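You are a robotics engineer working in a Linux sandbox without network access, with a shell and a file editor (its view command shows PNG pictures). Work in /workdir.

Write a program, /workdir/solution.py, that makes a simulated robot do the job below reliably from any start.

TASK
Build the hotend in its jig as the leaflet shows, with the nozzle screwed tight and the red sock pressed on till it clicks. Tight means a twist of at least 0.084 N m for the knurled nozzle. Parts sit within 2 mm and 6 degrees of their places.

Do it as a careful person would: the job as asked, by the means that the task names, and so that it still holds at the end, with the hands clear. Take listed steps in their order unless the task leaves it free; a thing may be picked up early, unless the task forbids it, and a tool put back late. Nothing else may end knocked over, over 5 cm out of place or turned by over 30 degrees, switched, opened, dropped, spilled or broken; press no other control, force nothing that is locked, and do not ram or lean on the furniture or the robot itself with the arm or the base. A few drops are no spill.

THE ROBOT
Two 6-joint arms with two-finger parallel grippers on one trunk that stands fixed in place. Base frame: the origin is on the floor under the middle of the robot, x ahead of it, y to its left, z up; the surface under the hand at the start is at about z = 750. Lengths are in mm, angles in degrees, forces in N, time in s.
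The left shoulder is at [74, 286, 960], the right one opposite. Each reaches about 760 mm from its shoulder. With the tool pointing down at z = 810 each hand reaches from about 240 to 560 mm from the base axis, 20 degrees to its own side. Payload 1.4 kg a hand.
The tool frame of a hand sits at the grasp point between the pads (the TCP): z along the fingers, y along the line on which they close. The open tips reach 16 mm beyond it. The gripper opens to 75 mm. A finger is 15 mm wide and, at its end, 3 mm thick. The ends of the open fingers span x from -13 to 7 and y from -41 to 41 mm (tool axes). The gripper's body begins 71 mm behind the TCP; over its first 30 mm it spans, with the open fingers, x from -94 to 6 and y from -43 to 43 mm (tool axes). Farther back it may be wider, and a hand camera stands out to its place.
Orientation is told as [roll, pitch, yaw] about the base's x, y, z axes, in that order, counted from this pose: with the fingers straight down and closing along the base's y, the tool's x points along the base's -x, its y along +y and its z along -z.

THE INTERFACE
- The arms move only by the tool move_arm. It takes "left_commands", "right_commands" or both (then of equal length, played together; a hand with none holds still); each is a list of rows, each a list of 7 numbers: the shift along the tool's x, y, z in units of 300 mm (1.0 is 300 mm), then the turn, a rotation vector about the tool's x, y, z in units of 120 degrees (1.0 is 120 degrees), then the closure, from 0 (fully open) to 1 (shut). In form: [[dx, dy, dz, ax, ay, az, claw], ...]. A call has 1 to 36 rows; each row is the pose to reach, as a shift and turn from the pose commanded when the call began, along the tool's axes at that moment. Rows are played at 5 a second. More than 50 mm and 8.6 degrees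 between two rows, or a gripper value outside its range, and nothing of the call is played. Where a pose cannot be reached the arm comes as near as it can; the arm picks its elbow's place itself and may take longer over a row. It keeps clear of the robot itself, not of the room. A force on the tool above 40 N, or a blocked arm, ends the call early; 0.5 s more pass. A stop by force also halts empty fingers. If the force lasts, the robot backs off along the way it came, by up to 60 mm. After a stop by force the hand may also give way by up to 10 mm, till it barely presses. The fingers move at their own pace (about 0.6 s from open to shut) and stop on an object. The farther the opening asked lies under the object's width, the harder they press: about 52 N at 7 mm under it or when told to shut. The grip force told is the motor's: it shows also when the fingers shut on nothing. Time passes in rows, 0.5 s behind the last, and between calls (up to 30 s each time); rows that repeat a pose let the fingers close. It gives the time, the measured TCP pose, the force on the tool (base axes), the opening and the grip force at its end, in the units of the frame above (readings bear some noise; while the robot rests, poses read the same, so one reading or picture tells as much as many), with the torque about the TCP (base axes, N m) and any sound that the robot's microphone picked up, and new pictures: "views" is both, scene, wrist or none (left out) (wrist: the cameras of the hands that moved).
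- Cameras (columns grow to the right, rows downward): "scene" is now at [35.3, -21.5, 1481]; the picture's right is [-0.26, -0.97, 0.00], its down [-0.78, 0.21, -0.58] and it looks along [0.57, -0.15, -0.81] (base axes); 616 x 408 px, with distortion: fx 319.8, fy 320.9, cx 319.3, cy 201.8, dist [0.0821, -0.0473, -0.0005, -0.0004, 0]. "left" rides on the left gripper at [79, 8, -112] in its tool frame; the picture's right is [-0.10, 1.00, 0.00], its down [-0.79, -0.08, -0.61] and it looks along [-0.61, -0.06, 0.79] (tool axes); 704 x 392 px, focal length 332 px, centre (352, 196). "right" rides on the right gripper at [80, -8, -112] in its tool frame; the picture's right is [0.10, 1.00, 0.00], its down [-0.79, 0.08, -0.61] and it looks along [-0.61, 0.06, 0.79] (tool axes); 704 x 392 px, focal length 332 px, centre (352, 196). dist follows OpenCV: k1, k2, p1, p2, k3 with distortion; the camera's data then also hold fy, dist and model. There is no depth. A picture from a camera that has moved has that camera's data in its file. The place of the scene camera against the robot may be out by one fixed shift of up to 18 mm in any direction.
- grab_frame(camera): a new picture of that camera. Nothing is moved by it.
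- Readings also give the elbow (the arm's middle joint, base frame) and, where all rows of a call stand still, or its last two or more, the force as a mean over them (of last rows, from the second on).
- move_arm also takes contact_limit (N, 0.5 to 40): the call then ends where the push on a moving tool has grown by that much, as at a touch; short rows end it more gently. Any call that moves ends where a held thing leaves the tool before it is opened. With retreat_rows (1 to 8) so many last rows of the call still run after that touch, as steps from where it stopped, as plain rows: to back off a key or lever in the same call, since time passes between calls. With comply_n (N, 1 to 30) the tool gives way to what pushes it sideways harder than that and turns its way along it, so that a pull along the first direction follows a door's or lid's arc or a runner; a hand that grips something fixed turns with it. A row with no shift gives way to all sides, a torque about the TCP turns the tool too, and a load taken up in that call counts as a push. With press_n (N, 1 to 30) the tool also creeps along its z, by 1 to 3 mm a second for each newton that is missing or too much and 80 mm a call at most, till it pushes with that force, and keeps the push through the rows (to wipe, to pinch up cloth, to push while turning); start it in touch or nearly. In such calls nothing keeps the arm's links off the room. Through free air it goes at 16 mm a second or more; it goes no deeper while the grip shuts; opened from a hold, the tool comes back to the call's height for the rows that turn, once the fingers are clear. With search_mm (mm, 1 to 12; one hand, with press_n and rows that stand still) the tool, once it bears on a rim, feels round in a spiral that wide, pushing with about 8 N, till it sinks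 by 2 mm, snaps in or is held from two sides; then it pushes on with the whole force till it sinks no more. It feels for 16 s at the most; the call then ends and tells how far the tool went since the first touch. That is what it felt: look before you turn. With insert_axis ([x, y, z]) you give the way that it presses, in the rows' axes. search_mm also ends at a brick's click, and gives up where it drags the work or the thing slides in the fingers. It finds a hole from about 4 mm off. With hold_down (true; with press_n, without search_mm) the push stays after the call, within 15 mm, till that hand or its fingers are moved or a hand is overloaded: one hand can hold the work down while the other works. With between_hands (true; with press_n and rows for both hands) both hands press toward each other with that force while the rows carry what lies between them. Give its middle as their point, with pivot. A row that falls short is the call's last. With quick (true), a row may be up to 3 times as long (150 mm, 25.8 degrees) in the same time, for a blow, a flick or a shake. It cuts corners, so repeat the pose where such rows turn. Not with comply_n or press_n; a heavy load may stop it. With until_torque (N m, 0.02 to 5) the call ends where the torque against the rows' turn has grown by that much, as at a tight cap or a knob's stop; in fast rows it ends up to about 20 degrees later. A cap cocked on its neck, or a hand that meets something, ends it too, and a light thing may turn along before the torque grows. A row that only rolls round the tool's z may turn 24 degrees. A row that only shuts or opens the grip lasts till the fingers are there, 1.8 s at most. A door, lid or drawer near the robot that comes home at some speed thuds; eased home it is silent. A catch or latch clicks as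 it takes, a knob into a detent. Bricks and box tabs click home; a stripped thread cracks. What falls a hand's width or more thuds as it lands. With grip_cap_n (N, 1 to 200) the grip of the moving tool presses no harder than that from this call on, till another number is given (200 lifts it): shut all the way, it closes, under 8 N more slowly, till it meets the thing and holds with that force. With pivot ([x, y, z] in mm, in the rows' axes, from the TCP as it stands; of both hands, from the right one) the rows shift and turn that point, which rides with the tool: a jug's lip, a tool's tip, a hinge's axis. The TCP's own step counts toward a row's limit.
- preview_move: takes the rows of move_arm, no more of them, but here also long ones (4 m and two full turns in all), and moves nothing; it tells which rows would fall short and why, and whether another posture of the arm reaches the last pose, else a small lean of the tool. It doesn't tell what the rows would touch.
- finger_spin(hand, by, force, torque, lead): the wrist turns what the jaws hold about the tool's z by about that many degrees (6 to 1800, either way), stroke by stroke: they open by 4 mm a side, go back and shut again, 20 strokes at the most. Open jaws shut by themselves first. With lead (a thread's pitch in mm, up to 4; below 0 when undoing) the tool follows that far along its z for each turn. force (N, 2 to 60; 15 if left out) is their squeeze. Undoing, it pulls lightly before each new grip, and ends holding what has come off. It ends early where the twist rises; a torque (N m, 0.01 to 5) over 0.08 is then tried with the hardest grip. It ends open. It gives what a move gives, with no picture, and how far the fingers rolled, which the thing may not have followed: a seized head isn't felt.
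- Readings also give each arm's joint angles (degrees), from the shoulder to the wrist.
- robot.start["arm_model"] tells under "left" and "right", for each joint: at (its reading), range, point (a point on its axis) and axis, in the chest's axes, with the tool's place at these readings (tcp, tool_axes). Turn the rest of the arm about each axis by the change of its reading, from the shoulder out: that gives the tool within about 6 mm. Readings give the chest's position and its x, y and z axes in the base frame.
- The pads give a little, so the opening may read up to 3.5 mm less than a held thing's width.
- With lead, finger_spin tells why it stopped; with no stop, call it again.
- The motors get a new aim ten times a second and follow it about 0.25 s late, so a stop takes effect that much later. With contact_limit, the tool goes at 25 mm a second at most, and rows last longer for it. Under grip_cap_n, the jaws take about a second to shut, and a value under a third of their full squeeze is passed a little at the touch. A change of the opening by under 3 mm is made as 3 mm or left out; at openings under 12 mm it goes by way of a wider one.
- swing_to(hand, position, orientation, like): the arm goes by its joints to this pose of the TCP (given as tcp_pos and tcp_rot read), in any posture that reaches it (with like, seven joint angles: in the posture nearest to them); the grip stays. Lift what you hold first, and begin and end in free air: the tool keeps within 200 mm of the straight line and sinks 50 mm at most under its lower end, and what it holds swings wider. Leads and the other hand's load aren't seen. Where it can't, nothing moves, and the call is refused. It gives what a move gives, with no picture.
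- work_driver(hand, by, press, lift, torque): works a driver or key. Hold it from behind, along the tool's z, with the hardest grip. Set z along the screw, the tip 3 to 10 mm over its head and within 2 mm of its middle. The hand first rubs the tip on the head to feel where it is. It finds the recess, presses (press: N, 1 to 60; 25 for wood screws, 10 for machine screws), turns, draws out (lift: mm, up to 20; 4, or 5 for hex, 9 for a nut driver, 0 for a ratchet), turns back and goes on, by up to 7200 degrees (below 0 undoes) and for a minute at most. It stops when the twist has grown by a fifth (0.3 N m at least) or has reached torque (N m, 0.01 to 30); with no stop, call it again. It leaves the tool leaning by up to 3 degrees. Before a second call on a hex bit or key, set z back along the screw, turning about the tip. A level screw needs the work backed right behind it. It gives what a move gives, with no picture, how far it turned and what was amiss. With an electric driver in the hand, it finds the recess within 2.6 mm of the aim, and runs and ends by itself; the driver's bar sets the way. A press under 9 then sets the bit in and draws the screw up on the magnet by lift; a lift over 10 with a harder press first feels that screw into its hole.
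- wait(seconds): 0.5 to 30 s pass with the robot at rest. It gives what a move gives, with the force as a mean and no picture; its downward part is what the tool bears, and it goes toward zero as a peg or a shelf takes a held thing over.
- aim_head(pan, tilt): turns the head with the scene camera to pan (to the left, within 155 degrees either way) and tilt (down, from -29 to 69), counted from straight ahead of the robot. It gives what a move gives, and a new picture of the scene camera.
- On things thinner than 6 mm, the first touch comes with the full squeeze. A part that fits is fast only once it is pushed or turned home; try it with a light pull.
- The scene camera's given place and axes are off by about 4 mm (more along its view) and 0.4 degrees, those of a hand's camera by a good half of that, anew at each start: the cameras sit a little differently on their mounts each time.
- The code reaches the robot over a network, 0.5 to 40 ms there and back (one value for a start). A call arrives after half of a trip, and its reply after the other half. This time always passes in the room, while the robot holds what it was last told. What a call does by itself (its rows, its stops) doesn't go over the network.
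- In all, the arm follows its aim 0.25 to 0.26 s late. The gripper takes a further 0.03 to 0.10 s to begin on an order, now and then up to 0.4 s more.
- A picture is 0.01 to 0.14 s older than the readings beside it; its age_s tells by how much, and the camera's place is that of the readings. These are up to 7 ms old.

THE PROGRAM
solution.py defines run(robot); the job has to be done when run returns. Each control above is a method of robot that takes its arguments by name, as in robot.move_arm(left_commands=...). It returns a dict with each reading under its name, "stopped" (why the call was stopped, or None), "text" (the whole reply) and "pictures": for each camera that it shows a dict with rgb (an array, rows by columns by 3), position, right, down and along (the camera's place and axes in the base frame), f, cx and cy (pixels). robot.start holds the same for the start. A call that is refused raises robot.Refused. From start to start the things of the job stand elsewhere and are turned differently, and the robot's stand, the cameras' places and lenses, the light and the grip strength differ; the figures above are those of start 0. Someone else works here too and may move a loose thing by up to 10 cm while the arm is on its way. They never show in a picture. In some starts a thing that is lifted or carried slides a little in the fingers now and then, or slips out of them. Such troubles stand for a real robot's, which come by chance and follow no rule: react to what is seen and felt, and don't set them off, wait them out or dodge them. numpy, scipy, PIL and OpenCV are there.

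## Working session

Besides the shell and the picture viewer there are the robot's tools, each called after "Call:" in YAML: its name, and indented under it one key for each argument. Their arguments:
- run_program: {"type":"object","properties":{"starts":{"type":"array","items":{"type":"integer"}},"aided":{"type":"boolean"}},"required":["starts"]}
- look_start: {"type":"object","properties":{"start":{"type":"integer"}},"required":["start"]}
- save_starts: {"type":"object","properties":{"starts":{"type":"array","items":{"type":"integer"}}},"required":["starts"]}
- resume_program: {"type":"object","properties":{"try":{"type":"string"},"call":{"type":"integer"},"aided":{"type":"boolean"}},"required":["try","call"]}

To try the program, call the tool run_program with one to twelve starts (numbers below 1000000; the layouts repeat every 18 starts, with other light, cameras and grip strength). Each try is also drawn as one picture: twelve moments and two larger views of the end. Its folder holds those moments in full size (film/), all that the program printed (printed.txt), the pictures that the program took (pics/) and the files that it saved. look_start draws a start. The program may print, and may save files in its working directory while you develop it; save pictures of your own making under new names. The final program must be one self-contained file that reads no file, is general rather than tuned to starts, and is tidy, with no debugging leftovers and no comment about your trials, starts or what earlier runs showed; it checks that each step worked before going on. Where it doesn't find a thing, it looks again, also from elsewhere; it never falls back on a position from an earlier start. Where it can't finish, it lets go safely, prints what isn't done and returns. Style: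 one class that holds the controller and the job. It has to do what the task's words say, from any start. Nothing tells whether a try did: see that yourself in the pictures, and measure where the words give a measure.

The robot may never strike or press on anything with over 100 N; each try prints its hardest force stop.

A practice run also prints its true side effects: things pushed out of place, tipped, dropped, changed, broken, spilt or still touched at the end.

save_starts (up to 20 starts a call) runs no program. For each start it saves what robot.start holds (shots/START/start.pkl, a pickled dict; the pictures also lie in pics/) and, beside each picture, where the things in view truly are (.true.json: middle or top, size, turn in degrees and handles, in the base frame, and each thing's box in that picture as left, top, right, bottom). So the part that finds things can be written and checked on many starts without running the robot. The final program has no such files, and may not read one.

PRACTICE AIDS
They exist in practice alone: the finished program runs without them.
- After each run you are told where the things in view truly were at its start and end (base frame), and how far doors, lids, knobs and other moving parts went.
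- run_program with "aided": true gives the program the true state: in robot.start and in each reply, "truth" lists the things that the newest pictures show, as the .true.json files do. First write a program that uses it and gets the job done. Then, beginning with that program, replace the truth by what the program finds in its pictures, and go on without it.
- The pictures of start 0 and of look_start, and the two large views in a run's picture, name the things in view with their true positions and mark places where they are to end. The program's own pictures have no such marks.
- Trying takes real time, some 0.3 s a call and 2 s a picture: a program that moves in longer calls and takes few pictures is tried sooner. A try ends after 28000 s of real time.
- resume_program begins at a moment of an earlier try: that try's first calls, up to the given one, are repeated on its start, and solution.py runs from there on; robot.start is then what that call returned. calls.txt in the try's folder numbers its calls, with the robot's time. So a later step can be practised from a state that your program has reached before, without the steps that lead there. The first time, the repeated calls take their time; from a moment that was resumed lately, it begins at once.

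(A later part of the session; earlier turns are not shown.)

```bash
cd /workdir && cat src/g_job.py
```

```text
from f_plan import *

FLIGHT = BENCH + 130
OTHER = {'left': 'right', 'right': 'left'}
PINCH = np.array([-2.0, 0.0, 11.0])
THREAD_PITCH = 1.0
# A held part is always seen from the same side, so that the error in its distance does not average out.
HELD_DEPTH_ERROR = 3.5
# The twists (N m) that end a stroke: while the nozzle is run down, tightened and tested.
TWISTS = (0.12, 0.3, 0.11)
# How far behind and beside its aim a part is set down, try after try, and whether it is slid in at a cant.
PECKS = ((0, 0, False), (0, 0, True), (1, 0, False), (0, 1, True), (0, -1, True), (-1, 0, False), (2, 0, True),
         (0.5, 1.5, False), (0.5, -1.5, False), (-2, 0, True))


class Trouble(Exception):
    """A step that did not work out."""


class Assembler:
    """The controller and the job: it finds the parts with the hand cameras and builds the hotend from them."""

    def __init__(self, robot):
        self.robot, start = robot, robot.start
        self.stands = {hand: frame(np.array(start['arm_model'][hand]['point'][0]) * [1, 1, 0] + start['chest position'])
                       for hand in SIDES}
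        self.belief = Belief(self.stands)
        self.turned, self.tight, self.clicked, self.fumbles = 0, False, False, []
        self.note(start)
        self.aim, self.claw, self.white = dict(self.belief.joints), dict.fromkeys(SIDES, 0.0), {}
        self.trust, self.station, self.surveyed = dict.fromkeys(LOOKS, LOST), X * 400, False
        self.hand, self.grasp, self.take_anew, self.unchecked = 'left', None, False, None
        for hand in SIDES:
            picture = start['pictures'][hand]
            axes = Rotation.from_matrix(np.array([picture[axis] for axis in ('right', 'down', 'along')]).T).as_matrix()
            mount = inverse(self.reading(hand)) @ frame(picture['position'], axes)
            self.belief.put((hand, 'camera'), mount, spread(1.3, 1.3, 3.5, 0.2, 0.2, 0.2, mount[:3, :3]), hand)
            self.white[hand] = np.median(picture['rgb'][20:120].reshape(-1, 3), 0)

    # ---- What is known ----

    def reading(self, hand):
        turned = Rotation.from_euler('xyz', self.reply[hand + '_tcp_rot'], degrees=True).as_matrix()
        return frame(self.reply[hand + '_tcp_pos'], turned @ DOWN)

    def width(self, hand):
        return self.reply[hand + '_width']

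    def note(self, reply):
        """Take in the readings of a reply, and notice if the sock clicks or the held part is gone."""
        self.reply, name = reply, self.held()
        self.clicked |= self.tight and any(sound in str(reply.get('heard')) for sound in ('snap', 'click'))
        for hand in SIDES:
            self.belief.arm_read(hand, solve(hand, inverse(self.stands[hand]) @ self.reading(hand)))
        if not name or self.width(self.hand) > 3:
            return
        if np.linalg.norm(self.astray(name)) < 6:
            self.take_as_seated(name)
        else:
            self.belief.put(name, upright([*self.centre(name)[:2], BENCH]), spread(*[5] * 6))
            self.trust[name] = LOST

    def take_as_seated(self, name):
        """Believe, till that is checked, that a part has dropped into its seat."""
        part, self.unchecked = PARTS[name], name
        self.belief.put(name, frame(part.seat + Z * part.proud), spread(*[0.3] * 6), part.support)

    def held(self):
        return next((name for name in PARTS if self.belief.parents.get(name) in SIDES), None)

    def seated(self):
        return [name for name, part in PARTS.items() if self.belief.parents.get(name) == part.support]

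    def known(self, *without):
        return [name for name in LOOKS if self.trust[name] >= SURE and name not in without]

    def centre(self, name):
        return apply(self.belief.pose(name), LOOKS[name].centre)

    def seat_of(self, name):
        return self.belief.pose(PARTS[name].support) @ frame(PARTS[name].seat)

    def height(self, name):
        """How far a part is above its seat."""
        return (inverse(self.seat_of(name)) @ self.belief.pose(name))[2, 3]

    def astray(self, name):
        """How far a part is beside its seat."""
        return offset(self.belief.pose(name), self.seat_of(name))[:3] * [1, 1, 0]

    def terrain(self, *without):
        return Terrain({name: self.belief.pose(name) for name in SHAPES if name not in without
                        and (self.trust[name] > LIKELY or name in FLOORS and name in self.belief.values)}, self.station)

    # ---- Moving ----

    def moved(self, hand, aim, reply, may_stop=False):
        """Take in the reply to a move, and make sure that the move went through with what the hand held."""
        name = self.held()
        self.note(reply)
        self.aim[hand] = self.belief.joints[hand] if reply['stopped'] else aim
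        self.belief.flex[hand] = (self.belief.joints[hand] - self.aim[hand]) * FLEX
        if name != self.held():
            raise Trouble(f'the {name} slipped out of the fingers')
        if reply['stopped'] and not may_stop:
            raise Trouble(f'the arm was stopped: {reply["stopped"]}')

    def play(self, hand, aims, width=None, **options):
        """Send joint aims as rows, with more rows between those that lie far apart."""
        if width is not None:
            self.claw[hand] = float(np.clip(1 - width / OPENING, 0, 1))
        path = [self.aim[hand]]
        for aim in aims:
            step = offset(links(hand, aim)[0], links(hand, path[-1])[0])
            count = int(max(np.linalg.norm(step[:3]) / 30, np.linalg.norm(step[3:]) / (7 * DEGREE))) + 1
            path += list(np.linspace(path[-1], aim, count + 1)[1:])
        for first in range(1, len(path), 36):
            batch, start = path[first:first + 36], inverse(links(hand, self.aim[hand])[0])
            steps = [start @ links(hand, aim)[0] for aim in batch]
            rows = [[*map(float, np.r_[step[:3, 3] / 300, np.degrees(rotvec(step[:3, :3])) / 120]), self.claw[hand]]
                    for step in steps]
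            reply = self.robot.move_arm(**{hand + '_commands': rows}, views='none', **options)
            self.moved(hand, batch[-1], reply, 'until_torque' in options)
            if reply['stopped']:
                return

    def aims_along(self, hand, poses):
        """Joint aims that lead the tool through true poses, each joint led by its lag and slack."""
        place, aim, aims = self.belief.joints[hand] + self.belief.slack[hand], self.aim[hand], []
        for pose in poses:
            wanted = self.belief.joints_for(hand, pose)
            way, sign = np.abs(wanted - place), np.sign(wanted - place)
            moves, led = way > 0.07 * DEGREE, wanted + sign * (SLACK + lag(wanted, sign > 0))
            led += sign * np.clip(sign * (aim - led) + 0.7 * way, 0, WIND_UP)
            aim = np.clip(np.where(moves, led, aim), *JOINT_RANGE)
            place = np.where(moves, wanted, place)
            aims.append(aim)
        return aims

    def follow(self, hand, poses, width=None, push=0.0, **options):
        """Lead the tool through true poses, its fingertips pushing down with a force."""
        aims = [aim + give(hand, aim, apply(links(hand, aim)[0], PINCH), -Z * push) for aim in self.aims_along(hand, poses)]
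        self.play(hand, aims + aims[-1:], width, **options)

    def line(self, hand, goal, pace=12.0, width=None):
        """Lead the tool straight to a true pose, by `pace` mm a row."""
        here = self.belief.pose(hand)
        way = offset(goal, here)
        count = int(np.clip(max(np.linalg.norm(way[:3]), np.linalg.norm(way[3:]) * 150) / pace + 1, 1, 24))
        self.follow(hand, [nudged(here, way * k / count) for k in range(1, count + 1)], width)

    def lift(self, hand, height):
        self.line(hand, shifted(self.belief.pose(hand), Z * height), 6)

    def settle(self, hand, goal, tolerance, tries=4):
        """Lead the tool to a pose, and make up for what it falls short. Tells whether nothing held it up."""
        above = np.inf
        for _ in range(tries):
            self.line(hand, goal, 8)
            miss = offset(self.belief.pose(hand), goal)[:3]
            if np.linalg.norm(miss * [1, 1, 0.6]) < tolerance or miss[2] > max(3.5, above - 1):
                break
            above = miss[2]
        return miss[2] < 3.5

    def grip(self, hand, width, **options):
        self.play(hand, [self.aim[hand]] * 2, width, **options)

    def relax(self, hand):
        """Bring the aim to where the arm is, so that it presses on nothing."""
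        self.play(hand, [self.belief.joints[hand]] * 2)

    def swing(self, hand, goal):
        """Go to a true pose by the joints, through free air."""
        aim = np.clip(self.belief.joints_for(hand, goal), *JOINT_RANGE)
        pose = self.stands[hand] @ links(hand, aim)[0]
        turned = Rotation.from_matrix(pose[:3, :3] @ DOWN).as_euler('xyz', degrees=True)
        self.moved(hand, aim, self.robot.swing_to(hand=hand, position=pose[:3, 3].tolist(), orientation=turned.tolist(),
                                                  like=np.insert(np.degrees(aim), 2, 0).tolist()))

    def raised(self, hand, pose, height):
        """A pose lifted by so much and, where that is high, drawn back a little to stay in reach."""
        inward = unit((self.stands[hand] - pose)[:3, 3] * [1, 1, 0])
        return shifted(pose, Z * height + inward * 0.35 * max(height - 30, 0))

    def aloft(self, hand, pose):
        """The pose from which the tool comes down to a given one: over all the parts, and in front of all the gear."""
        pose = self.raised(hand, pose, max(FLIGHT - pose[2, 3], 0))
        body = hull(hand, pose[None], self.belief.joints_for(hand, pose)[None])[0]
        return shifted(pose, -X * overreach(self.station, np.r_[body, apply(pose, BACKS)]))

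    def fly(self, hand, goal):
        """Rise and swing to a high pose, on a way that sags no lower and bulges no farther ahead than its ends."""
        here = self.belief.pose(hand)
        if np.linalg.norm(offset(above := self.aloft(hand, here), here)) > 10:
            self.line(hand, above, 25)
        ends = np.array([self.belief.pose(hand), goal])
        middle = self.stands[hand] @ links(hand, solve(hand, inverse(self.stands[hand]) @ ends).mean(0))[0]
        sag, bulge = ends[:, 2, 3].min() - middle[2, 3], middle[0, 3] - max(ends[:, 0, 3].max(), 400)
        if sag > 10 or bulge > 5:
            self.swing(hand, shifted(middle, [-20 - max(bulge, 0), 0, max(sag, 0)]))
        self.swing(hand, goal)

    def park(self, hand):
        rest = hand_pose([240, -SIDES[hand] * 420, 960], -SIDES[hand] * 33)
        if np.linalg.norm(offset(rest, self.belief.pose(hand))[:3]) > 40:
            self.fly(hand, rest)

    def travel(self, hand, goal, width=None):
        """Bring the tool to a pose, passing over all that stands on the bench, with the other arm out of the way."""
        self.park(OTHER[hand])
        self.hand = hand
        self.fly(hand, self.aloft(hand, goal))
        self.line(hand, goal, 20, width)

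    # ---- Seeing ----

    def look(self):
        hand = self.hand
        view = View(self.robot.grab_frame(camera=hand)['pictures'][hand], self.white[hand])
        view.camera, view.fingers = (hand, 'camera'), fingers(self.width(hand))
        return view

    def calibrate(self, hand):
        """Find where a hand's camera truly sits, from the fingers as it sees them at three openings."""
        self.hand, views = hand, []
        for width in (OPENING, 35, 0):
            self.grip(hand, width)
            views.append(self.look())
        expected, _, covariance = self.belief.relative(hand, (hand, 'camera'))
        self.belief.learn(hand, (hand, 'camera'), *match_fingers(views, expected, covariance))

    def view_of(self, target, distance, aside, hands=SIDES, lean=15):
        """A picture of a point from about that far and that side, by the hand that gets there best; or None."""
        terrain, choices = self.terrain(self.held()), []
        pitches, beyond, shares = lattice(np.arange(-lean, -56, -5), [0, 30, 60], [0, 0.5, 1]).T
        for hand in [self.hand] if self.held() else hands:
            outward, eye = (target - self.stands[hand][:3, 3])[:2], self.belief.values[hand, 'camera'][:3, 3]
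            yaws = aside + shares * np.degrees(np.arctan2(*outward[::-1]))
            poses = np.array([hand_pose(target, yaw, pitch) @ frame(-eye - turn(Y, -20) @ Z * (distance + more))
                              for yaw, pitch, more in zip(yaws, pitches, beyond)])
            costs = self.costs(terrain, hand, poses) + beyond / 30 + shares
            choices.append((costs.min() + 0.5 * (hand != self.hand) + np.hypot(*outward) / 120, hand, poses[costs.argmin()]))
        cost, hand, pose = min(choices, key=lambda choice: choice[0])
        if cost < 12:
            self.travel(hand, pose, None if self.held() else 0)
            return self.look()
        return None

    def shapes_in(self, view, names):
        """The fingers and the named things, as shapes with their poses against the camera."""
        camera = inverse(self.belief.pose(view.camera))
        return [(shape, camera @ self.belief.pose(key))
                for shape, key in [(view.fingers, self.hand), *[(SHAPES[name], name) for name in names]]]

    def unrest(self, name):
        """The covariances of how far a thing may drift between two looks, and of how far a jolt may take it."""
        parent, value = self.belief.parents[name], self.belief.values[name]
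        pivot = PINCH - value[:3, 3] if parent in SIDES else value[:3, :3] @ LOOKS[name].centre
        if name in FLOORS:
            sizes = (0.15, 0.15, 0, 0, 0, 0.15), (6, 6, 0, 0, 0, 5)
        elif parent in SIDES:
            sizes = (0.2, 0.05, 0.2, 0.1, 0.5, 0.1), (3, 0.2, 3, 1.5, 10, 1.5)
        else:
            sizes = ((0.05, 0.05, 0, 0, 0, 0), (2, 2, 4, 7, 7, 3)) if parent else ([0.1] * 6, (4, 4, 1, 5, 5, 10))
        return [about(pivot, spread(*size)) for size in sizes]

    def shape_of(self, name):
        """A thing's shape; that of the soft sock is squashed while the fingers hold it."""
        if name == self.held() == 'sock':
            return Shape(*SHAPES[name].skins_at(np.diag([1, min((self.width(self.hand) + 0.5) / self.grasp.width, 1), 1, 1])))
        return SHAPES[name]

    def learn(self, view, name, fit, steady=False):
        """Take in a fit, the less so the weaker it is; the tray's round rim shows no sharp edges. A fit that comes as
        a surprise tells of a jolt or, if the thing is held steady by its seat, is wrong."""
        weight = np.clip((fit.score - LOOKS[name].least) / 0.4, 0.3, 1) ** 2 / (25 if name == 'tray' else 1)
        expected, _, covariance = self.belief.relative(name, view.camera)
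        miss, noise, ray = offset(fit.seen, expected), np.linalg.inv(fit.evidence * weight), np.r_[unit(fit.seen[:3, 3]), 0 * Z]
        if name == self.held():
            noise += np.outer(ray, ray) * HELD_DEPTH_ERROR ** 2
        if miss @ np.linalg.solve(covariance + noise, miss) > 25:
< truncated lines 283-487 >
...) for grasp in grasps], poses.shape[1], 0).T
        costs = np.array([self.costs(terrain, hand, poses.reshape(-1, 4, 4), widths, gaps).reshape(poses.shape[:2]) for hand in SIDES])
        return costs.min(2), poses[np.arange(len(grasps)), costs.argmin(2)]

    def plan(self, name):
        """The next move of a part on its way to its seat: hand, grasp, tool poses at both ends, and the stage on
        which it is put down (None for the seat)."""
        grasps, terrain = grasps_of(name), self.terrain(name)
        if self.held():
            grasps.insert(0, self.grasp._replace(pose=inverse(self.belief.values[name])))
        own = np.array([3 + grasp.cost for grasp in grasps])
        start, takes = self.options(terrain, name, grasps, self.belief.pose(name))
        if self.held():
            start[:] = np.inf
            start[list(SIDES).index(self.hand), 0] = 0
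        places, onward = [shifted(self.seat_of(name), Z * PARTS[name].short)], np.array([np.inf if self.take_anew else 0])
        costs, puts = (each[None] for each in self.options(terrain, name, grasps, places[0]))
        if (start + own + costs).min() + onward[0] > 9:
            stages, risks = zip(*stages_of(name, terrain))
            places += stages
            costs, puts = (np.array(each) for each in zip(*[self.options(terrain, name, grasps, shifted(place, Z * 2 * bool(k)))
                                                             for k, place in enumerate(places)]))
            hops = np.array([(costs + own + each).min((1, 2)) for each in costs[1:]])
            direct = np.r_[0, hops[:, 0] + risks]
            onward = np.r_[onward, np.minimum((hops + direct).min(1), 100) + risks]
        total = start + own + costs + onward[:, None, None]
        place, side, k = np.unravel_index(total.argmin(), total.shape)
        if not total.min() < (200 if self.held() else 45):
            raise Trouble(f'no grasp of the {name} is in reach')
        self.total = total.min(), start[side, k], costs[place, side, k], onward[place]
        return list(SIDES)[side], grasps[k], takes[side, k], puts[place, side, k], places[place] if place else None

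    def tool_for(self, name, place, near):
        """The tool pose that has the held part at a place, the way round that comes nearest to a given pose."""
        poses = ways_round(name, place) @ inverse(self.belief.values[name])
        return poses[np.einsum('kij,ij->k', poses[:, :3, :3], near[:3, :3]).argmax()]

    def at_knurl(self, yaw, pitch):
        knurl = apply(self.belief.pose('nozzle'), PARTS['nozzle'].grips[0][2])
        return hand_pose(knurl - Z * 0.1 * pitch, yaw, pitch) @ frame([1, 0, -13.5])

    def stroke(self):
        """The hand, its lean and the yaws of the best clockwise stroke round the nozzle."""
        terrain, yaws, choices = self.terrain('nozzle', 'core', 'ring'), np.arange(200, -201, -6), []
        for hand in SIDES:
            for pitch in range(0, -41, -5):
                poses = np.array([self.at_knurl(yaw, pitch) for yaw in yaws])
                costs = self.costs(terrain, hand, poses, 12.6, 9.4)
                for count in range(8, 31, 2):
                    worst = sliding_window_view(costs, count).max(1)
                    choices.append((worst.min() + 60 / count - pitch / 8, hand, pitch, yaws[worst.argmin():][:count]))
        cost, *best = min(choices, key=lambda choice: choice[0])
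        if not cost < 25:
            raise Trouble('the nozzle is out of reach')
        return best

    # ---- The steps of the job ----

    def pick(self, name):
        """Take up a loose part, with a grasp that gets it on its way to its seat."""
        self.inspect(name)
        self.take_anew = False
        hand, self.grasp, take, _, _ = self.plan(name)
        hold = inverse(self.belief.pose(name)) @ take
        self.travel(hand, self.raised(hand, take, 55), self.grasp.width + self.grasp.gap)
        for height, tolerance in ((18, 1.2), (0, 0.8)):
            view = self.look()
            self.track(view, 'tray')
            if self.missing(view, name):
                raise Trouble(f'the {name} is not where it was')
            clear = self.settle(hand, shifted(self.belief.pose(name) @ hold, Z * height), tolerance, 2 if height else 4)
        if clear:
            self.grip(hand, 0, grip_cap_n=PARTS[name].squeeze)
        if not (clear and (-10 if name == 'sock' else -3) < self.width(hand) - self.grasp.width < 1):
            self.fumbles.append(self.belief.pose(name) @ hold)
            raise Trouble(f'the fingers did not close on the {name} as meant')
        reached = inverse(self.belief.pose(name) @ hold) @ self.belief.pose(hand)
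        value = inverse(self.grasp.pose @ frame(reached[:3, 3] * [1, 0, 1], turn(Y, np.degrees(rotvec(reached[:3, :3])[1]))))
        self.belief.put(name, value, about(PINCH - value[:3, 3], spread(1.2, 0.3, 1.2, 1, 3, 1)), hand)
        self.relax(hand)
        self.lift(hand, 30)
        self.take_anew = self.missing(self.look(), name)

    def deliver(self, name):
        """Bring the held part to its seat or, where it has to be taken anew for that, to the free bench."""
        hand, _, _, put, stage = self.plan(name)
        if stage is None:
            self.insert(name, hand, put)
            self.relax(hand)
            self.take_as_seated(name)
        else:
            self.travel(hand, self.tool_for(name, shifted(stage, Z * 35), put))
            self.track(self.look(), name)
            self.settle(hand, self.tool_for(name, shifted(stage, Z * 4), put), 1.5)
            self.line(hand, self.tool_for(name, shifted(stage, -Z * 2), put), 2)
            self.relax(hand)
            self.belief.put(name, stage, rest_spread(name, stage, 2, 5))
            if self.take_anew and self.seated() and not self.turned:
                self.unchecked = self.seated()[-1]
        self.grip(hand, self.grasp.width + min(self.grasp.gap, 10))
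        self.lift(hand, 25)

    def insert(self, name, hand, put):
        """Lower the held part into its seat. Where it bears on a rim, lift it, aim anew and feel for the gap."""
        part, joints = PARTS[name], self.belief.joints_for(hand, put)
        slide = drift(hand, joints, apply(links(hand, joints)[0], PINCH))
        ahead, left = unit(slide), np.cross(Z, unit(slide))

        def at(height, back=0.0, aside=0.0, cant=0.0):
            shift = Z * height + left * aside - ahead * back
            return self.tool_for(name, nudged(self.seat_of(name), np.r_[shift, left * cant * DEGREE]), put)

        def look_again(slip):
            self.belief.loosen(name, self.unrest(name)[0] * slip ** 2)
            view = self.look()
            self.check_jig(view, part.support)
            unseen, shift = self.missing(view, name), offset(inverse(self.belief.values[name]), self.grasp.pose)
            if unseen and slip > 2 or np.linalg.norm(shift[:3]) > 10 or np.linalg.norm(shift[3:]) > 20 * DEGREE:
                self.take_anew = True
                raise Trouble(f'the {name} has shifted in the fingers')

        level, misses, behind = part.entry, 0, min(np.linalg.norm(slide), 1) * 0.6
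        self.travel(hand, at(level + 30))
        look_again(4)
        self.settle(hand, at(level + 5), 1.2, 2)
        look_again(1)
        self.settle(hand, at(level + 3, behind), 0.8)
        may_cant = part.cant and leeway(self.belief.joints_for(hand, at(level + 3, 0, 0, part.cant))) > 1
        while misses < len(PECKS):
            low, (back, aside, canted) = max(level - 6, part.short - 4), PECKS[misses]
            if canted := canted and may_cant and level > part.entry - 1:
                start, end = (back + 3, aside, part.cant), (back - 5, aside, part.cant)
                sweep = [*np.linspace(start, end, 7)[1:], *np.linspace(end, [0, 0, 0], 5)]
            else:
                start = (back + behind, aside)
                sweep = [(start[0], aside + 4 * np.sin(k * np.pi / 3)) for k in range(1, 7) if misses]
            if misses:
                self.relax(hand)
                self.settle(hand, at(level + 3, *start), 0.8, 3)
            if not canted and self.height(name) > level + 1:
                self.follow(hand, [at(height, *start) for height in np.linspace(self.height(name), level - 3, 4)[1:]])
            if canted or self.astray(name) @ ahead + start[0] < 3 or self.height(name) < level - 1.5:
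                self.follow(hand, [at(height, *start) for height in np.linspace(self.height(name), low, 4)[1:]]
                            + [at(low, *step) for step in sweep])
            if misses % 2 or self.height(name) < part.short + 1.2:
                look_again(2)
            if self.height(name) < part.short + (2.8 if misses and (part.entry > 6 or np.linalg.norm(self.astray(name)) < 1.3) else 1.2):
                return
            if self.height(name) < level - 2.2:
                level, misses, behind = self.height(name), 0, 0.5
            else:
                misses, behind = misses + 1, behind if canted else np.clip((self.astray(name) @ ahead + start[0]) / 2, 0, 2.5)
        self.take_anew = True
        raise Trouble(f'the {name} does not go in')

    def screw(self):
        """Turn the nozzle by its knurl, stroke by stroke, till it is down and a stroke ends on the twist. Then give it
        a short firm turn, and test it: one more stroke has to end on the twist."""
        hand, pitch, yaws = self.stroke()
        yaw, firm = yaws[len(yaws) // 2], 0
        self.travel(hand, shifted(self.at_knurl(yaw, pitch), Z * 30), 22)
        for height in (12, 0):
            self.check_jig(self.look(), 'core', 'nozzle')
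            self.settle(hand, shifted(self.at_knurl(yaw, pitch), Z * height), 1.0, 2)
        for _ in range(round(3200 / np.ptp(yaws)) + 3):
            self.follow(hand, [self.at_knurl(back, pitch) for back in yaws[yaws >= yaw - 3][::-1]])
            self.belief.loosen('nozzle', spread(0, 0, 0.3, 0, 0, 0))
            self.check_jig(self.look(), 'core', 'nozzle')
            self.settle(hand, self.at_knurl(yaws[0], pitch), 1.0, 2)
            self.grip(hand, 0, grip_cap_n=48)
            if self.width(hand) < 9:
                raise Trouble('the fingers missed the knurl')
            self.follow(hand, [self.at_knurl(each, pitch) for each in (yaws[1:9] if firm == 1 else yaws[1:])], push=4,
                        until_torque=TWISTS[firm])
            stopped, heading = self.reply['stopped'], -self.belief.pose(hand)[:2, 0]
            yaw = yaws[0] - np.clip((yaws[0] + 30 - np.degrees(np.arctan2(*heading[::-1]))) % 360 - 30, 0, np.ptp(yaws))
            self.turned += max(yaws[0] - yaw, 60)
            sunk = np.clip(self.height('nozzle'), 0, (yaws[0] - yaw) / 360 * THREAD_PITCH)
            self.belief.values['nozzle'] = shifted(self.belief.values['nozzle'], -Z * sunk)
            down = self.height('nozzle') < 3.5 and self.turned / 360 * THREAD_PITCH > PARTS['nozzle'].proud - 1
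            firm += bool(down and (stopped or firm == 1))
            self.relax(hand)
            self.grip(hand, 22)
            if firm == len(TWISTS):
                self.tight = True
                self.belief.values['nozzle'] = frame(PARTS['nozzle'].seat)
                self.lift(hand, 25)
                return
        raise Trouble('the nozzle does not get tight')

    def press(self):
        """Press the sock on with the fingertips, harder and harder till it clicks."""
        top = Z * SHAPES['sock'].corners[:, 2].max()
        grasps = [Grasp(hand_pose(top, 0, pitch) @ frame([-5 if pitch else 1, 0, -16]), 12, 0, -pitch / 8)
                  for pitch in range(0, -41, -5)]
        costs, poses = self.options(self.terrain('sock', 'nozzle'), 'sock', grasps, self.belief.pose('sock'))
        side, k = np.unravel_index((costs + [grasp.cost for grasp in grasps]).argmin(), costs.shape)
        if not costs[side, k] < 25:
            raise Trouble('the sock is out of reach')
        hand, hold = list(SIDES)[side], inverse(self.belief.pose('sock')) @ poses[side, k]
        self.travel(hand, shifted(poses[side, k], Z * 25), 12)
        self.check_jig(self.look(), 'sock')
        self.settle(hand, shifted(self.belief.pose('sock') @ hold, Z * 3), 0.8)
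        aim = self.aims_along(hand, [self.belief.pose('sock') @ hold])[0]
        newton = give(hand, aim, apply(links(hand, aim)[0], [-grasps[k].pose[0, 3], 0, 16]), -Z)
        for force in range(4, 45, 4):
            self.play(hand, [aim + newton * (force - less) for less in (3, 2, 1, 0, 0)])
            if self.clicked:
                break
        self.play(hand, [aim + newton * less for less in np.linspace(force, 0, 8)])
        self.lift(hand, 25)
        if not self.clicked:
            self.unchecked = 'sock'
            raise Trouble('the sock does not click')

    def back_off(self):
        """Take the pressure off after a step that went wrong, and get the hand clear."""
        self.relax(self.hand)
        if not self.held():
            self.grip(self.hand, self.width(self.hand) + 10)
        if self.belief.pose(self.hand)[2, 3] < FLIGHT + 20:
            self.lift(self.hand, 45)

    def undone(self):
        """What is left of the job, in its order."""
        steps = [name for name in PARTS if name not in self.seated()]
        if not self.tight:
            steps.insert(len(steps) - ('sock' in steps), 'screw')
        return steps + ([] if self.clicked else ['press'])

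    def advance(self):
        """Do the next thing that the job calls for."""
        step = self.held() or self.undone()[0]
        lost = [name for name in (*FLOORS, step) if self.trust.get(name, SURE) < SURE]
        if not self.surveyed:
            self.survey()
        elif lost:
            self.find(lost[0])
        elif self.unchecked:
            self.confirm(self.unchecked)
        elif step in PARTS:
            (self.deliver if self.held() else self.pick)(step)
        else:
            (self.screw if step == 'screw' else self.press)()

    def attempt(self, action, *arguments):
        """Carry out an action, and tell whether it went through."""
        try:
            action(*arguments)
        except (Trouble, self.robot.Refused) as trouble:
            print(f'Setback: {trouble}')
            return False
        return True

    def build(self):
        effort = 0
        while self.undone() and effort < 100:
            effort += 1
            if not self.attempt(self.advance):
                effort += 4
                self.attempt(self.back_off)
        if self.held():
            self.take_anew = True
            self.attempt(self.deliver, self.held())
        for hand in SIDES:
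            self.attempt(self.park, hand)
        names = {'screw': 'screwing the nozzle tight', 'press': 'pressing the sock on'}
        left = [names.get(step, f'fitting the {step}') for step in self.undone()]
        print('Not done: ' + ', '.join(left) if left else 'The hotend is built.')


def run(robot):
    Assembler(robot).build()
```

```bash
cd /workdir && sed -n 280,490p src/g_job.py
```

```text
        if name == self.held():
            noise += np.outer(ray, ray) * HELD_DEPTH_ERROR ** 2
        if miss @ np.linalg.solve(covariance + noise, miss) > 25:
            if steady:
                return
            self.belief.loosen(name, self.unrest(name)[1])
            if name == 'jig':
                self.belief.doubt_arm(self.hand)
        self.belief.learn(name, view.camera, fit.seen, np.linalg.inv(noise))

    def track(self, view, name, in_doubt=False):
        """Look for a thing where it is expected, or where a jolt may have taken it, and learn from what is seen.
        Gives the fit's score above the least, or None where too little of the thing is in sight to tell."""
        (drift, jolt), steady = self.unrest(name), name in self.seated() and not in_doubt
        self.belief.loosen(name, drift)
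        expected, jacobian, covariance = self.belief.relative(name, view.camera)
        if (distance := np.linalg.norm(expected[:3, 3])) > reach_of_sight(name):
            return None
        shape, others, own = self.shape_of(name), self.shapes_in(view, self.known(name)), jacobian[:, self.belief.slot(name)]
        fit, least = match(view, shape, expected, covariance, others), LOOKS[name].least
        if fit.share and (in_doubt or fit.score < 2.6 and not steady):
            wide = match(view, shape, expected, covariance + own @ jolt @ own.T + spread(2, 2, 2, 1, 1, 1), others, 60)
            fit = wide if wide.score > max(fit.score + 0.1, least + 0.25, 2) else fit
        if fit.score > least:
            self.learn(view, name, fit, steady)
        return fit.score - least if fit.score > least or fit.share > 0.45 and distance < CLOSE else None

    def missing(self, view, *names):
        """Track things in a view. True where some of them should show in it, and none does."""
        scores = [score for name in dict.fromkeys(names) if (score := self.track(view, name)) is not None]
        return bool(scores) and max(scores) < -0.1

    def odds(self, name, places):
        """How likely a thing is to be at these places: most so on the tray, least so among the gear behind it."""
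        if name == 'tray':
            return np.interp(places[..., 0], [560, 640], [1, 0])
        behind = np.interp(places[..., 0] - self.station[0], [58, 72, 130, 135], [1, 0.6, 0.5, 0])
        on_tray = (np.abs(apply(inverse(self.belief.pose('tray')), places)[..., :2]) < FLOORS['tray'][:2]).all(-1)
        return np.where(on_tray, 1.0 if name in PARTS else 0.2, behind * (0.85 if name in PARTS else 1))

    def spots(self, view, name, riders):
        """The places of a view at which to search for a thing: those of its colour, and where it was last."""
        places = patches(view, name, self.shapes_in(view, self.known(name, *FLOORS, *riders)), self.odds(name, AREA))
        if name in self.belief.values and np.linalg.norm(apply(view.room, self.centre(name))) < reach_of_sight(name):
            places.append(self.centre(name))
        return places

    def seek(self, view, name, places=None):
        """Search a view for a thing (the jig with all that sits in it), everywhere or about some places. Take up the
        best fit if it deserves more trust than the thing has, and tell whether it does."""
        view.room, _, view.doubt = self.belief.relative(None, view.camera)
        riders = self.seated() if name == 'jig' else []
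        shape = Shape(*SHAPES[name].skins, *[skin for part in riders
                                             for skin in SHAPES[part].skins_at(self.belief.relative(part, name)[0])])
        floors = [(inverse(self.belief.pose(floor)), FLOORS[floor]) for floor in self.known(*PARTS) if name in PARTS]

        def floor(point):
            return BENCH + max([0] + [size[2] for pose, size in floors if (np.abs(apply(pose, point)[:2]) < size[:2]).all()])

        def merit(fit, rest):
            centre = apply(rest, LOOKS[name].centre)
            if name == 'nozzle' and rest[2, 2] > 0.9 and np.linalg.norm(apply(floors[0][0], centre)[:2] - NOZZLE_HOLDER) > 10:
                return LOST
            toppled = name != 'nozzle' and rest[2, 2] < 0.8
            return fit.score - LOOKS[name].par - 0.5 * (1 - self.odds(name, centre)) - 0.15 * toppled

        others, best = self.shapes_in(view, self.known(name, *riders)), (max(self.trust[name] + 0.08, LIKELY), None, None)
        room, nod = view.room, 1.3 * np.sqrt(view.doubt[3, 3]) / DEGREE
        for tilt in (0, -nod, nod) if name in FLOORS and nod > 2 else (0,):
            view.room = frame(rotation=turn(X, tilt)) @ room
            for place in places or self.spots(view, name, riders):
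                fits = [(merit(fit, rest), fit, rest) for fit, rest in search(view, name, shape, place, others, floor)]
                best = max([best, *fits], key=lambda each: each[0])
                if best[0] > CERTAIN:
                    break
        trust, fit, rest = best
        if fit:
            # The fan's faces look alike: its label is on the one that faces the front of the tray at first.
            if name == 'fan' and rest[:3, 1] @ self.belief.pose(name if name in self.belief.values else 'tray')[:3, 1] < 0:
                rest, fit = rest @ upright(0 * Z, 180), fit._replace(seen=fit.seen @ upright(0 * Z, 180))
            self.belief.put(name, rest, rest_spread(name, rest, 30, 30))
            self.learn(view, name, fit)
            self.trust[name] = trust
        return bool(fit)

    def scan(self, view, names):
        """Check that loose things still are where they were, and search the view for those that aren't certain."""
        for name in names:
            if self.belief.parents.get(name) or name != 'tray' and self.trust['tray'] < SURE:
                continue
            if self.trust[name] >= SURE and self.missing(view, name, *(self.seated() if name == 'jig' else [])):
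                self.trust[name] = LOST
            if self.trust[name] < CERTAIN:
                self.seek(view, name)
            if not self.surveyed and self.trust['tray'] >= SURE:
                self.station = self.centre('tray')

    def survey(self):
        """Have each hand find its camera's place and look over the bench, then look closer at the tray's ends."""
        for hand in SIDES:
            self.park(hand)
            self.calibrate(hand)
            if view := self.view_of(np.array([465, -120 * SIDES[hand], BENCH]), 380, 0, [hand]):
                self.scan(view, FLOORS)
        for name in FLOORS:
            if self.trust[name] < SURE:
                self.find(name)
        for along in (-100, 100):
            if view := self.view_of(apply(self.belief.pose('tray'), X * along), 230, 0):
                self.scan(view, LOOKS)
        self.surveyed = True

    def lookouts(self, name):
        """Points at which to look for a thing, the likeliest first, each with a distance and a side."""
        near = 330 if name in FLOORS else 230
        if name in self.belief.values:
            yield from ((self.centre(name), near, aside) for aside in (0, 35, -35))
        if name in FLOORS:
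            yield from ((np.array([470, y, BENCH]), 380, 0) for y in ((60, -220) if name == 'tray' else (-220, 60)))
        else:
            yield from ((apply(self.belief.pose('tray'), X * along), near, aside) for aside in (30, -30) for along in (-110, 110))
        yield from ((point, near, aside) for aside in (0, 30) for point in lattice([480, 330], range(-400, 351, 150), [BENCH]))

    def find(self, name):
        """Look from one place after another till a thing is found."""
        self.trust[name] = LOST
        for count, lookout in enumerate(self.lookouts(name)):
            if view := self.view_of(*lookout):
                self.scan(view, FLOORS if name in FLOORS else LOOKS)
            if self.trust[name] >= SURE or count >= 5 and self.trust[name] > LIKELY:
                self.trust[name] = max(self.trust[name], SURE)
                return
        raise Trouble(f'the {name} is nowhere to be seen')

    def inspect(self, name):
        """Look closely at a loose part from several sides, till two views running agree on how it lies."""
        agreed = misses = 0
        for aside in (-30, 30, 0, -60, 60, -15, 15):
            if not (view := self.view_of(self.centre(name), 205, aside)):
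                continue
            self.scan(view, [other for other in LOOKS if other != name])
            if min(self.trust[floor] for floor in FLOORS) < SURE:
                raise Trouble('the tray or the jig is not where it was')
            score = self.track(view, name) or LOST
            self.trust[name] = score + LOOKS[name].least - LOOKS[name].par
            if self.seek(view, name, [self.centre(name)] if score > 0 else None):
                agreed = 1
            elif score > 0:
                agreed += 1
            else:
                misses += 1
            if agreed == 2:
                self.trust[name] = max(self.trust[name], SURE)
                return
            if misses == 2:
                break
        self.trust[name] = LOST
        raise Trouble(f'the {name} is not where it seemed to be')

    def check_jig(self, view, *names):
        """Track the jig and some parts in it, and make sure that it still stands where it did."""
        if self.missing(view, 'jig', *self.seated()[1:2], *names):
            self.trust['jig'] = LOST
            raise Trouble('the jig is not where it was')

    def confirm(self, name):
        """Make sure that a part sits in its place. Views from several sides each tell yes or no, till two agree."""
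        part, sits, lies = PARTS[name], 0, []
        meant = frame(part.seat + Z * np.clip(self.height(name), 0, part.proud))
        for aside in (None, -30, 30, 0):
            if view := self.look() if aside is None else self.view_of(self.centre(name), 205, aside, lean=30):
                self.check_jig(view, part.support)
                self.belief.loosen(name, spread(0.4, 0.4, 2, 1, 1, 1))
                score, off = self.track(view, name, True), offset(self.belief.values[name], meant)
                if (score or 0) > 0 and np.linalg.norm(off[:3]) < 1.8 and np.linalg.norm(off[3:5]) < 5 * DEGREE:
                    sits += 1
                elif score is not None:
                    lies.append((score, self.belief.pose(name)))
                self.belief.put(name, meant, spread(0.3, 0.3, 0.2, 0.3, 0.3, 0.7), part.support)
            if 2 in (sits, len(lies)):
                break
        self.unchecked = None
        if sits <= len(lies):
            pose = max(lies, key=lambda each: each[0], default=(0, self.belief.pose(name)))[1]
            self.belief.put(name, pose, rest_spread(name, pose, 2, 4))
            raise Trouble(f'the {name} does not sit in its place')

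    # ---- Planning ----

    def costs(self, terrain, hand, poses, widths=0.0, gaps=0.0):
        """The price of each tool pose, counting the reach to it and to a hover above it, and grasps that failed there."""
        costs, usable = np.full(len(poses), np.inf), np.flatnonzero((poses[:, 2, 2] < -0.25) & (np.abs(poses[:, 2, 1]) < 0.6))
        joints, hover = (self.belief.joints_for(hand, poses[usable] + np.outer([0, 0, rise, 0], [0, 0, 0, 1])) for rise in (0, 30))
        room = np.minimum(leeway(joints), leeway(hover) + 1)
        usable, joints, room = (each[room > 1.5] for each in (usable, joints, room))
        if len(usable):
            poses, widths, gaps = (each[usable] for each in (poses, *np.broadcast_arrays(widths, gaps, costs)[:2]))
            lean = np.degrees(np.arctan2(poses[:, 2, 0], -poses[:, 2, 2]))
            stretch = 0.08 / np.sin((joints[:, 2] - np.arctan2(FOREARM[2], FOREARM[0])) / 2) ** 2
            fumbled = sum(3 * np.exp(-np.square((poses - fumble)[:, :3] / [0.6, 0.6, 0.6, 8]).sum((1, 2))) for fumble in self.fumbles)
            costs[usable] = (terrain.cost(hand, poses, joints, widths, gaps) + 5 / room + stretch + fumbled
                             + ((lean + 10) / 40) ** 2 + (poses[:, 2, 1] / 0.2) ** 2)
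        return costs

    def options(self, terrain, name, grasps, pose):
        """For each hand and grasp, the lowest price of holding a part at a pose, and the tool pose that has it."""
        poses = ways_round(name, pose)[None] @ np.array([grasp.pose for grasp in grasps])[:, None]
        widths, gaps = np.repeat([(grasp.width, grasp.gap) for grasp in grasps], poses.shape[1], 0).T
        costs = np.array([self.costs(terrain, hand, poses.reshape(-1, 4, 4), widths, gaps).reshape(poses.shape[:2]) for hand in SIDES])
        return costs.min(2), poses[np.arange(len(grasps)), costs.argmin(2)]
```

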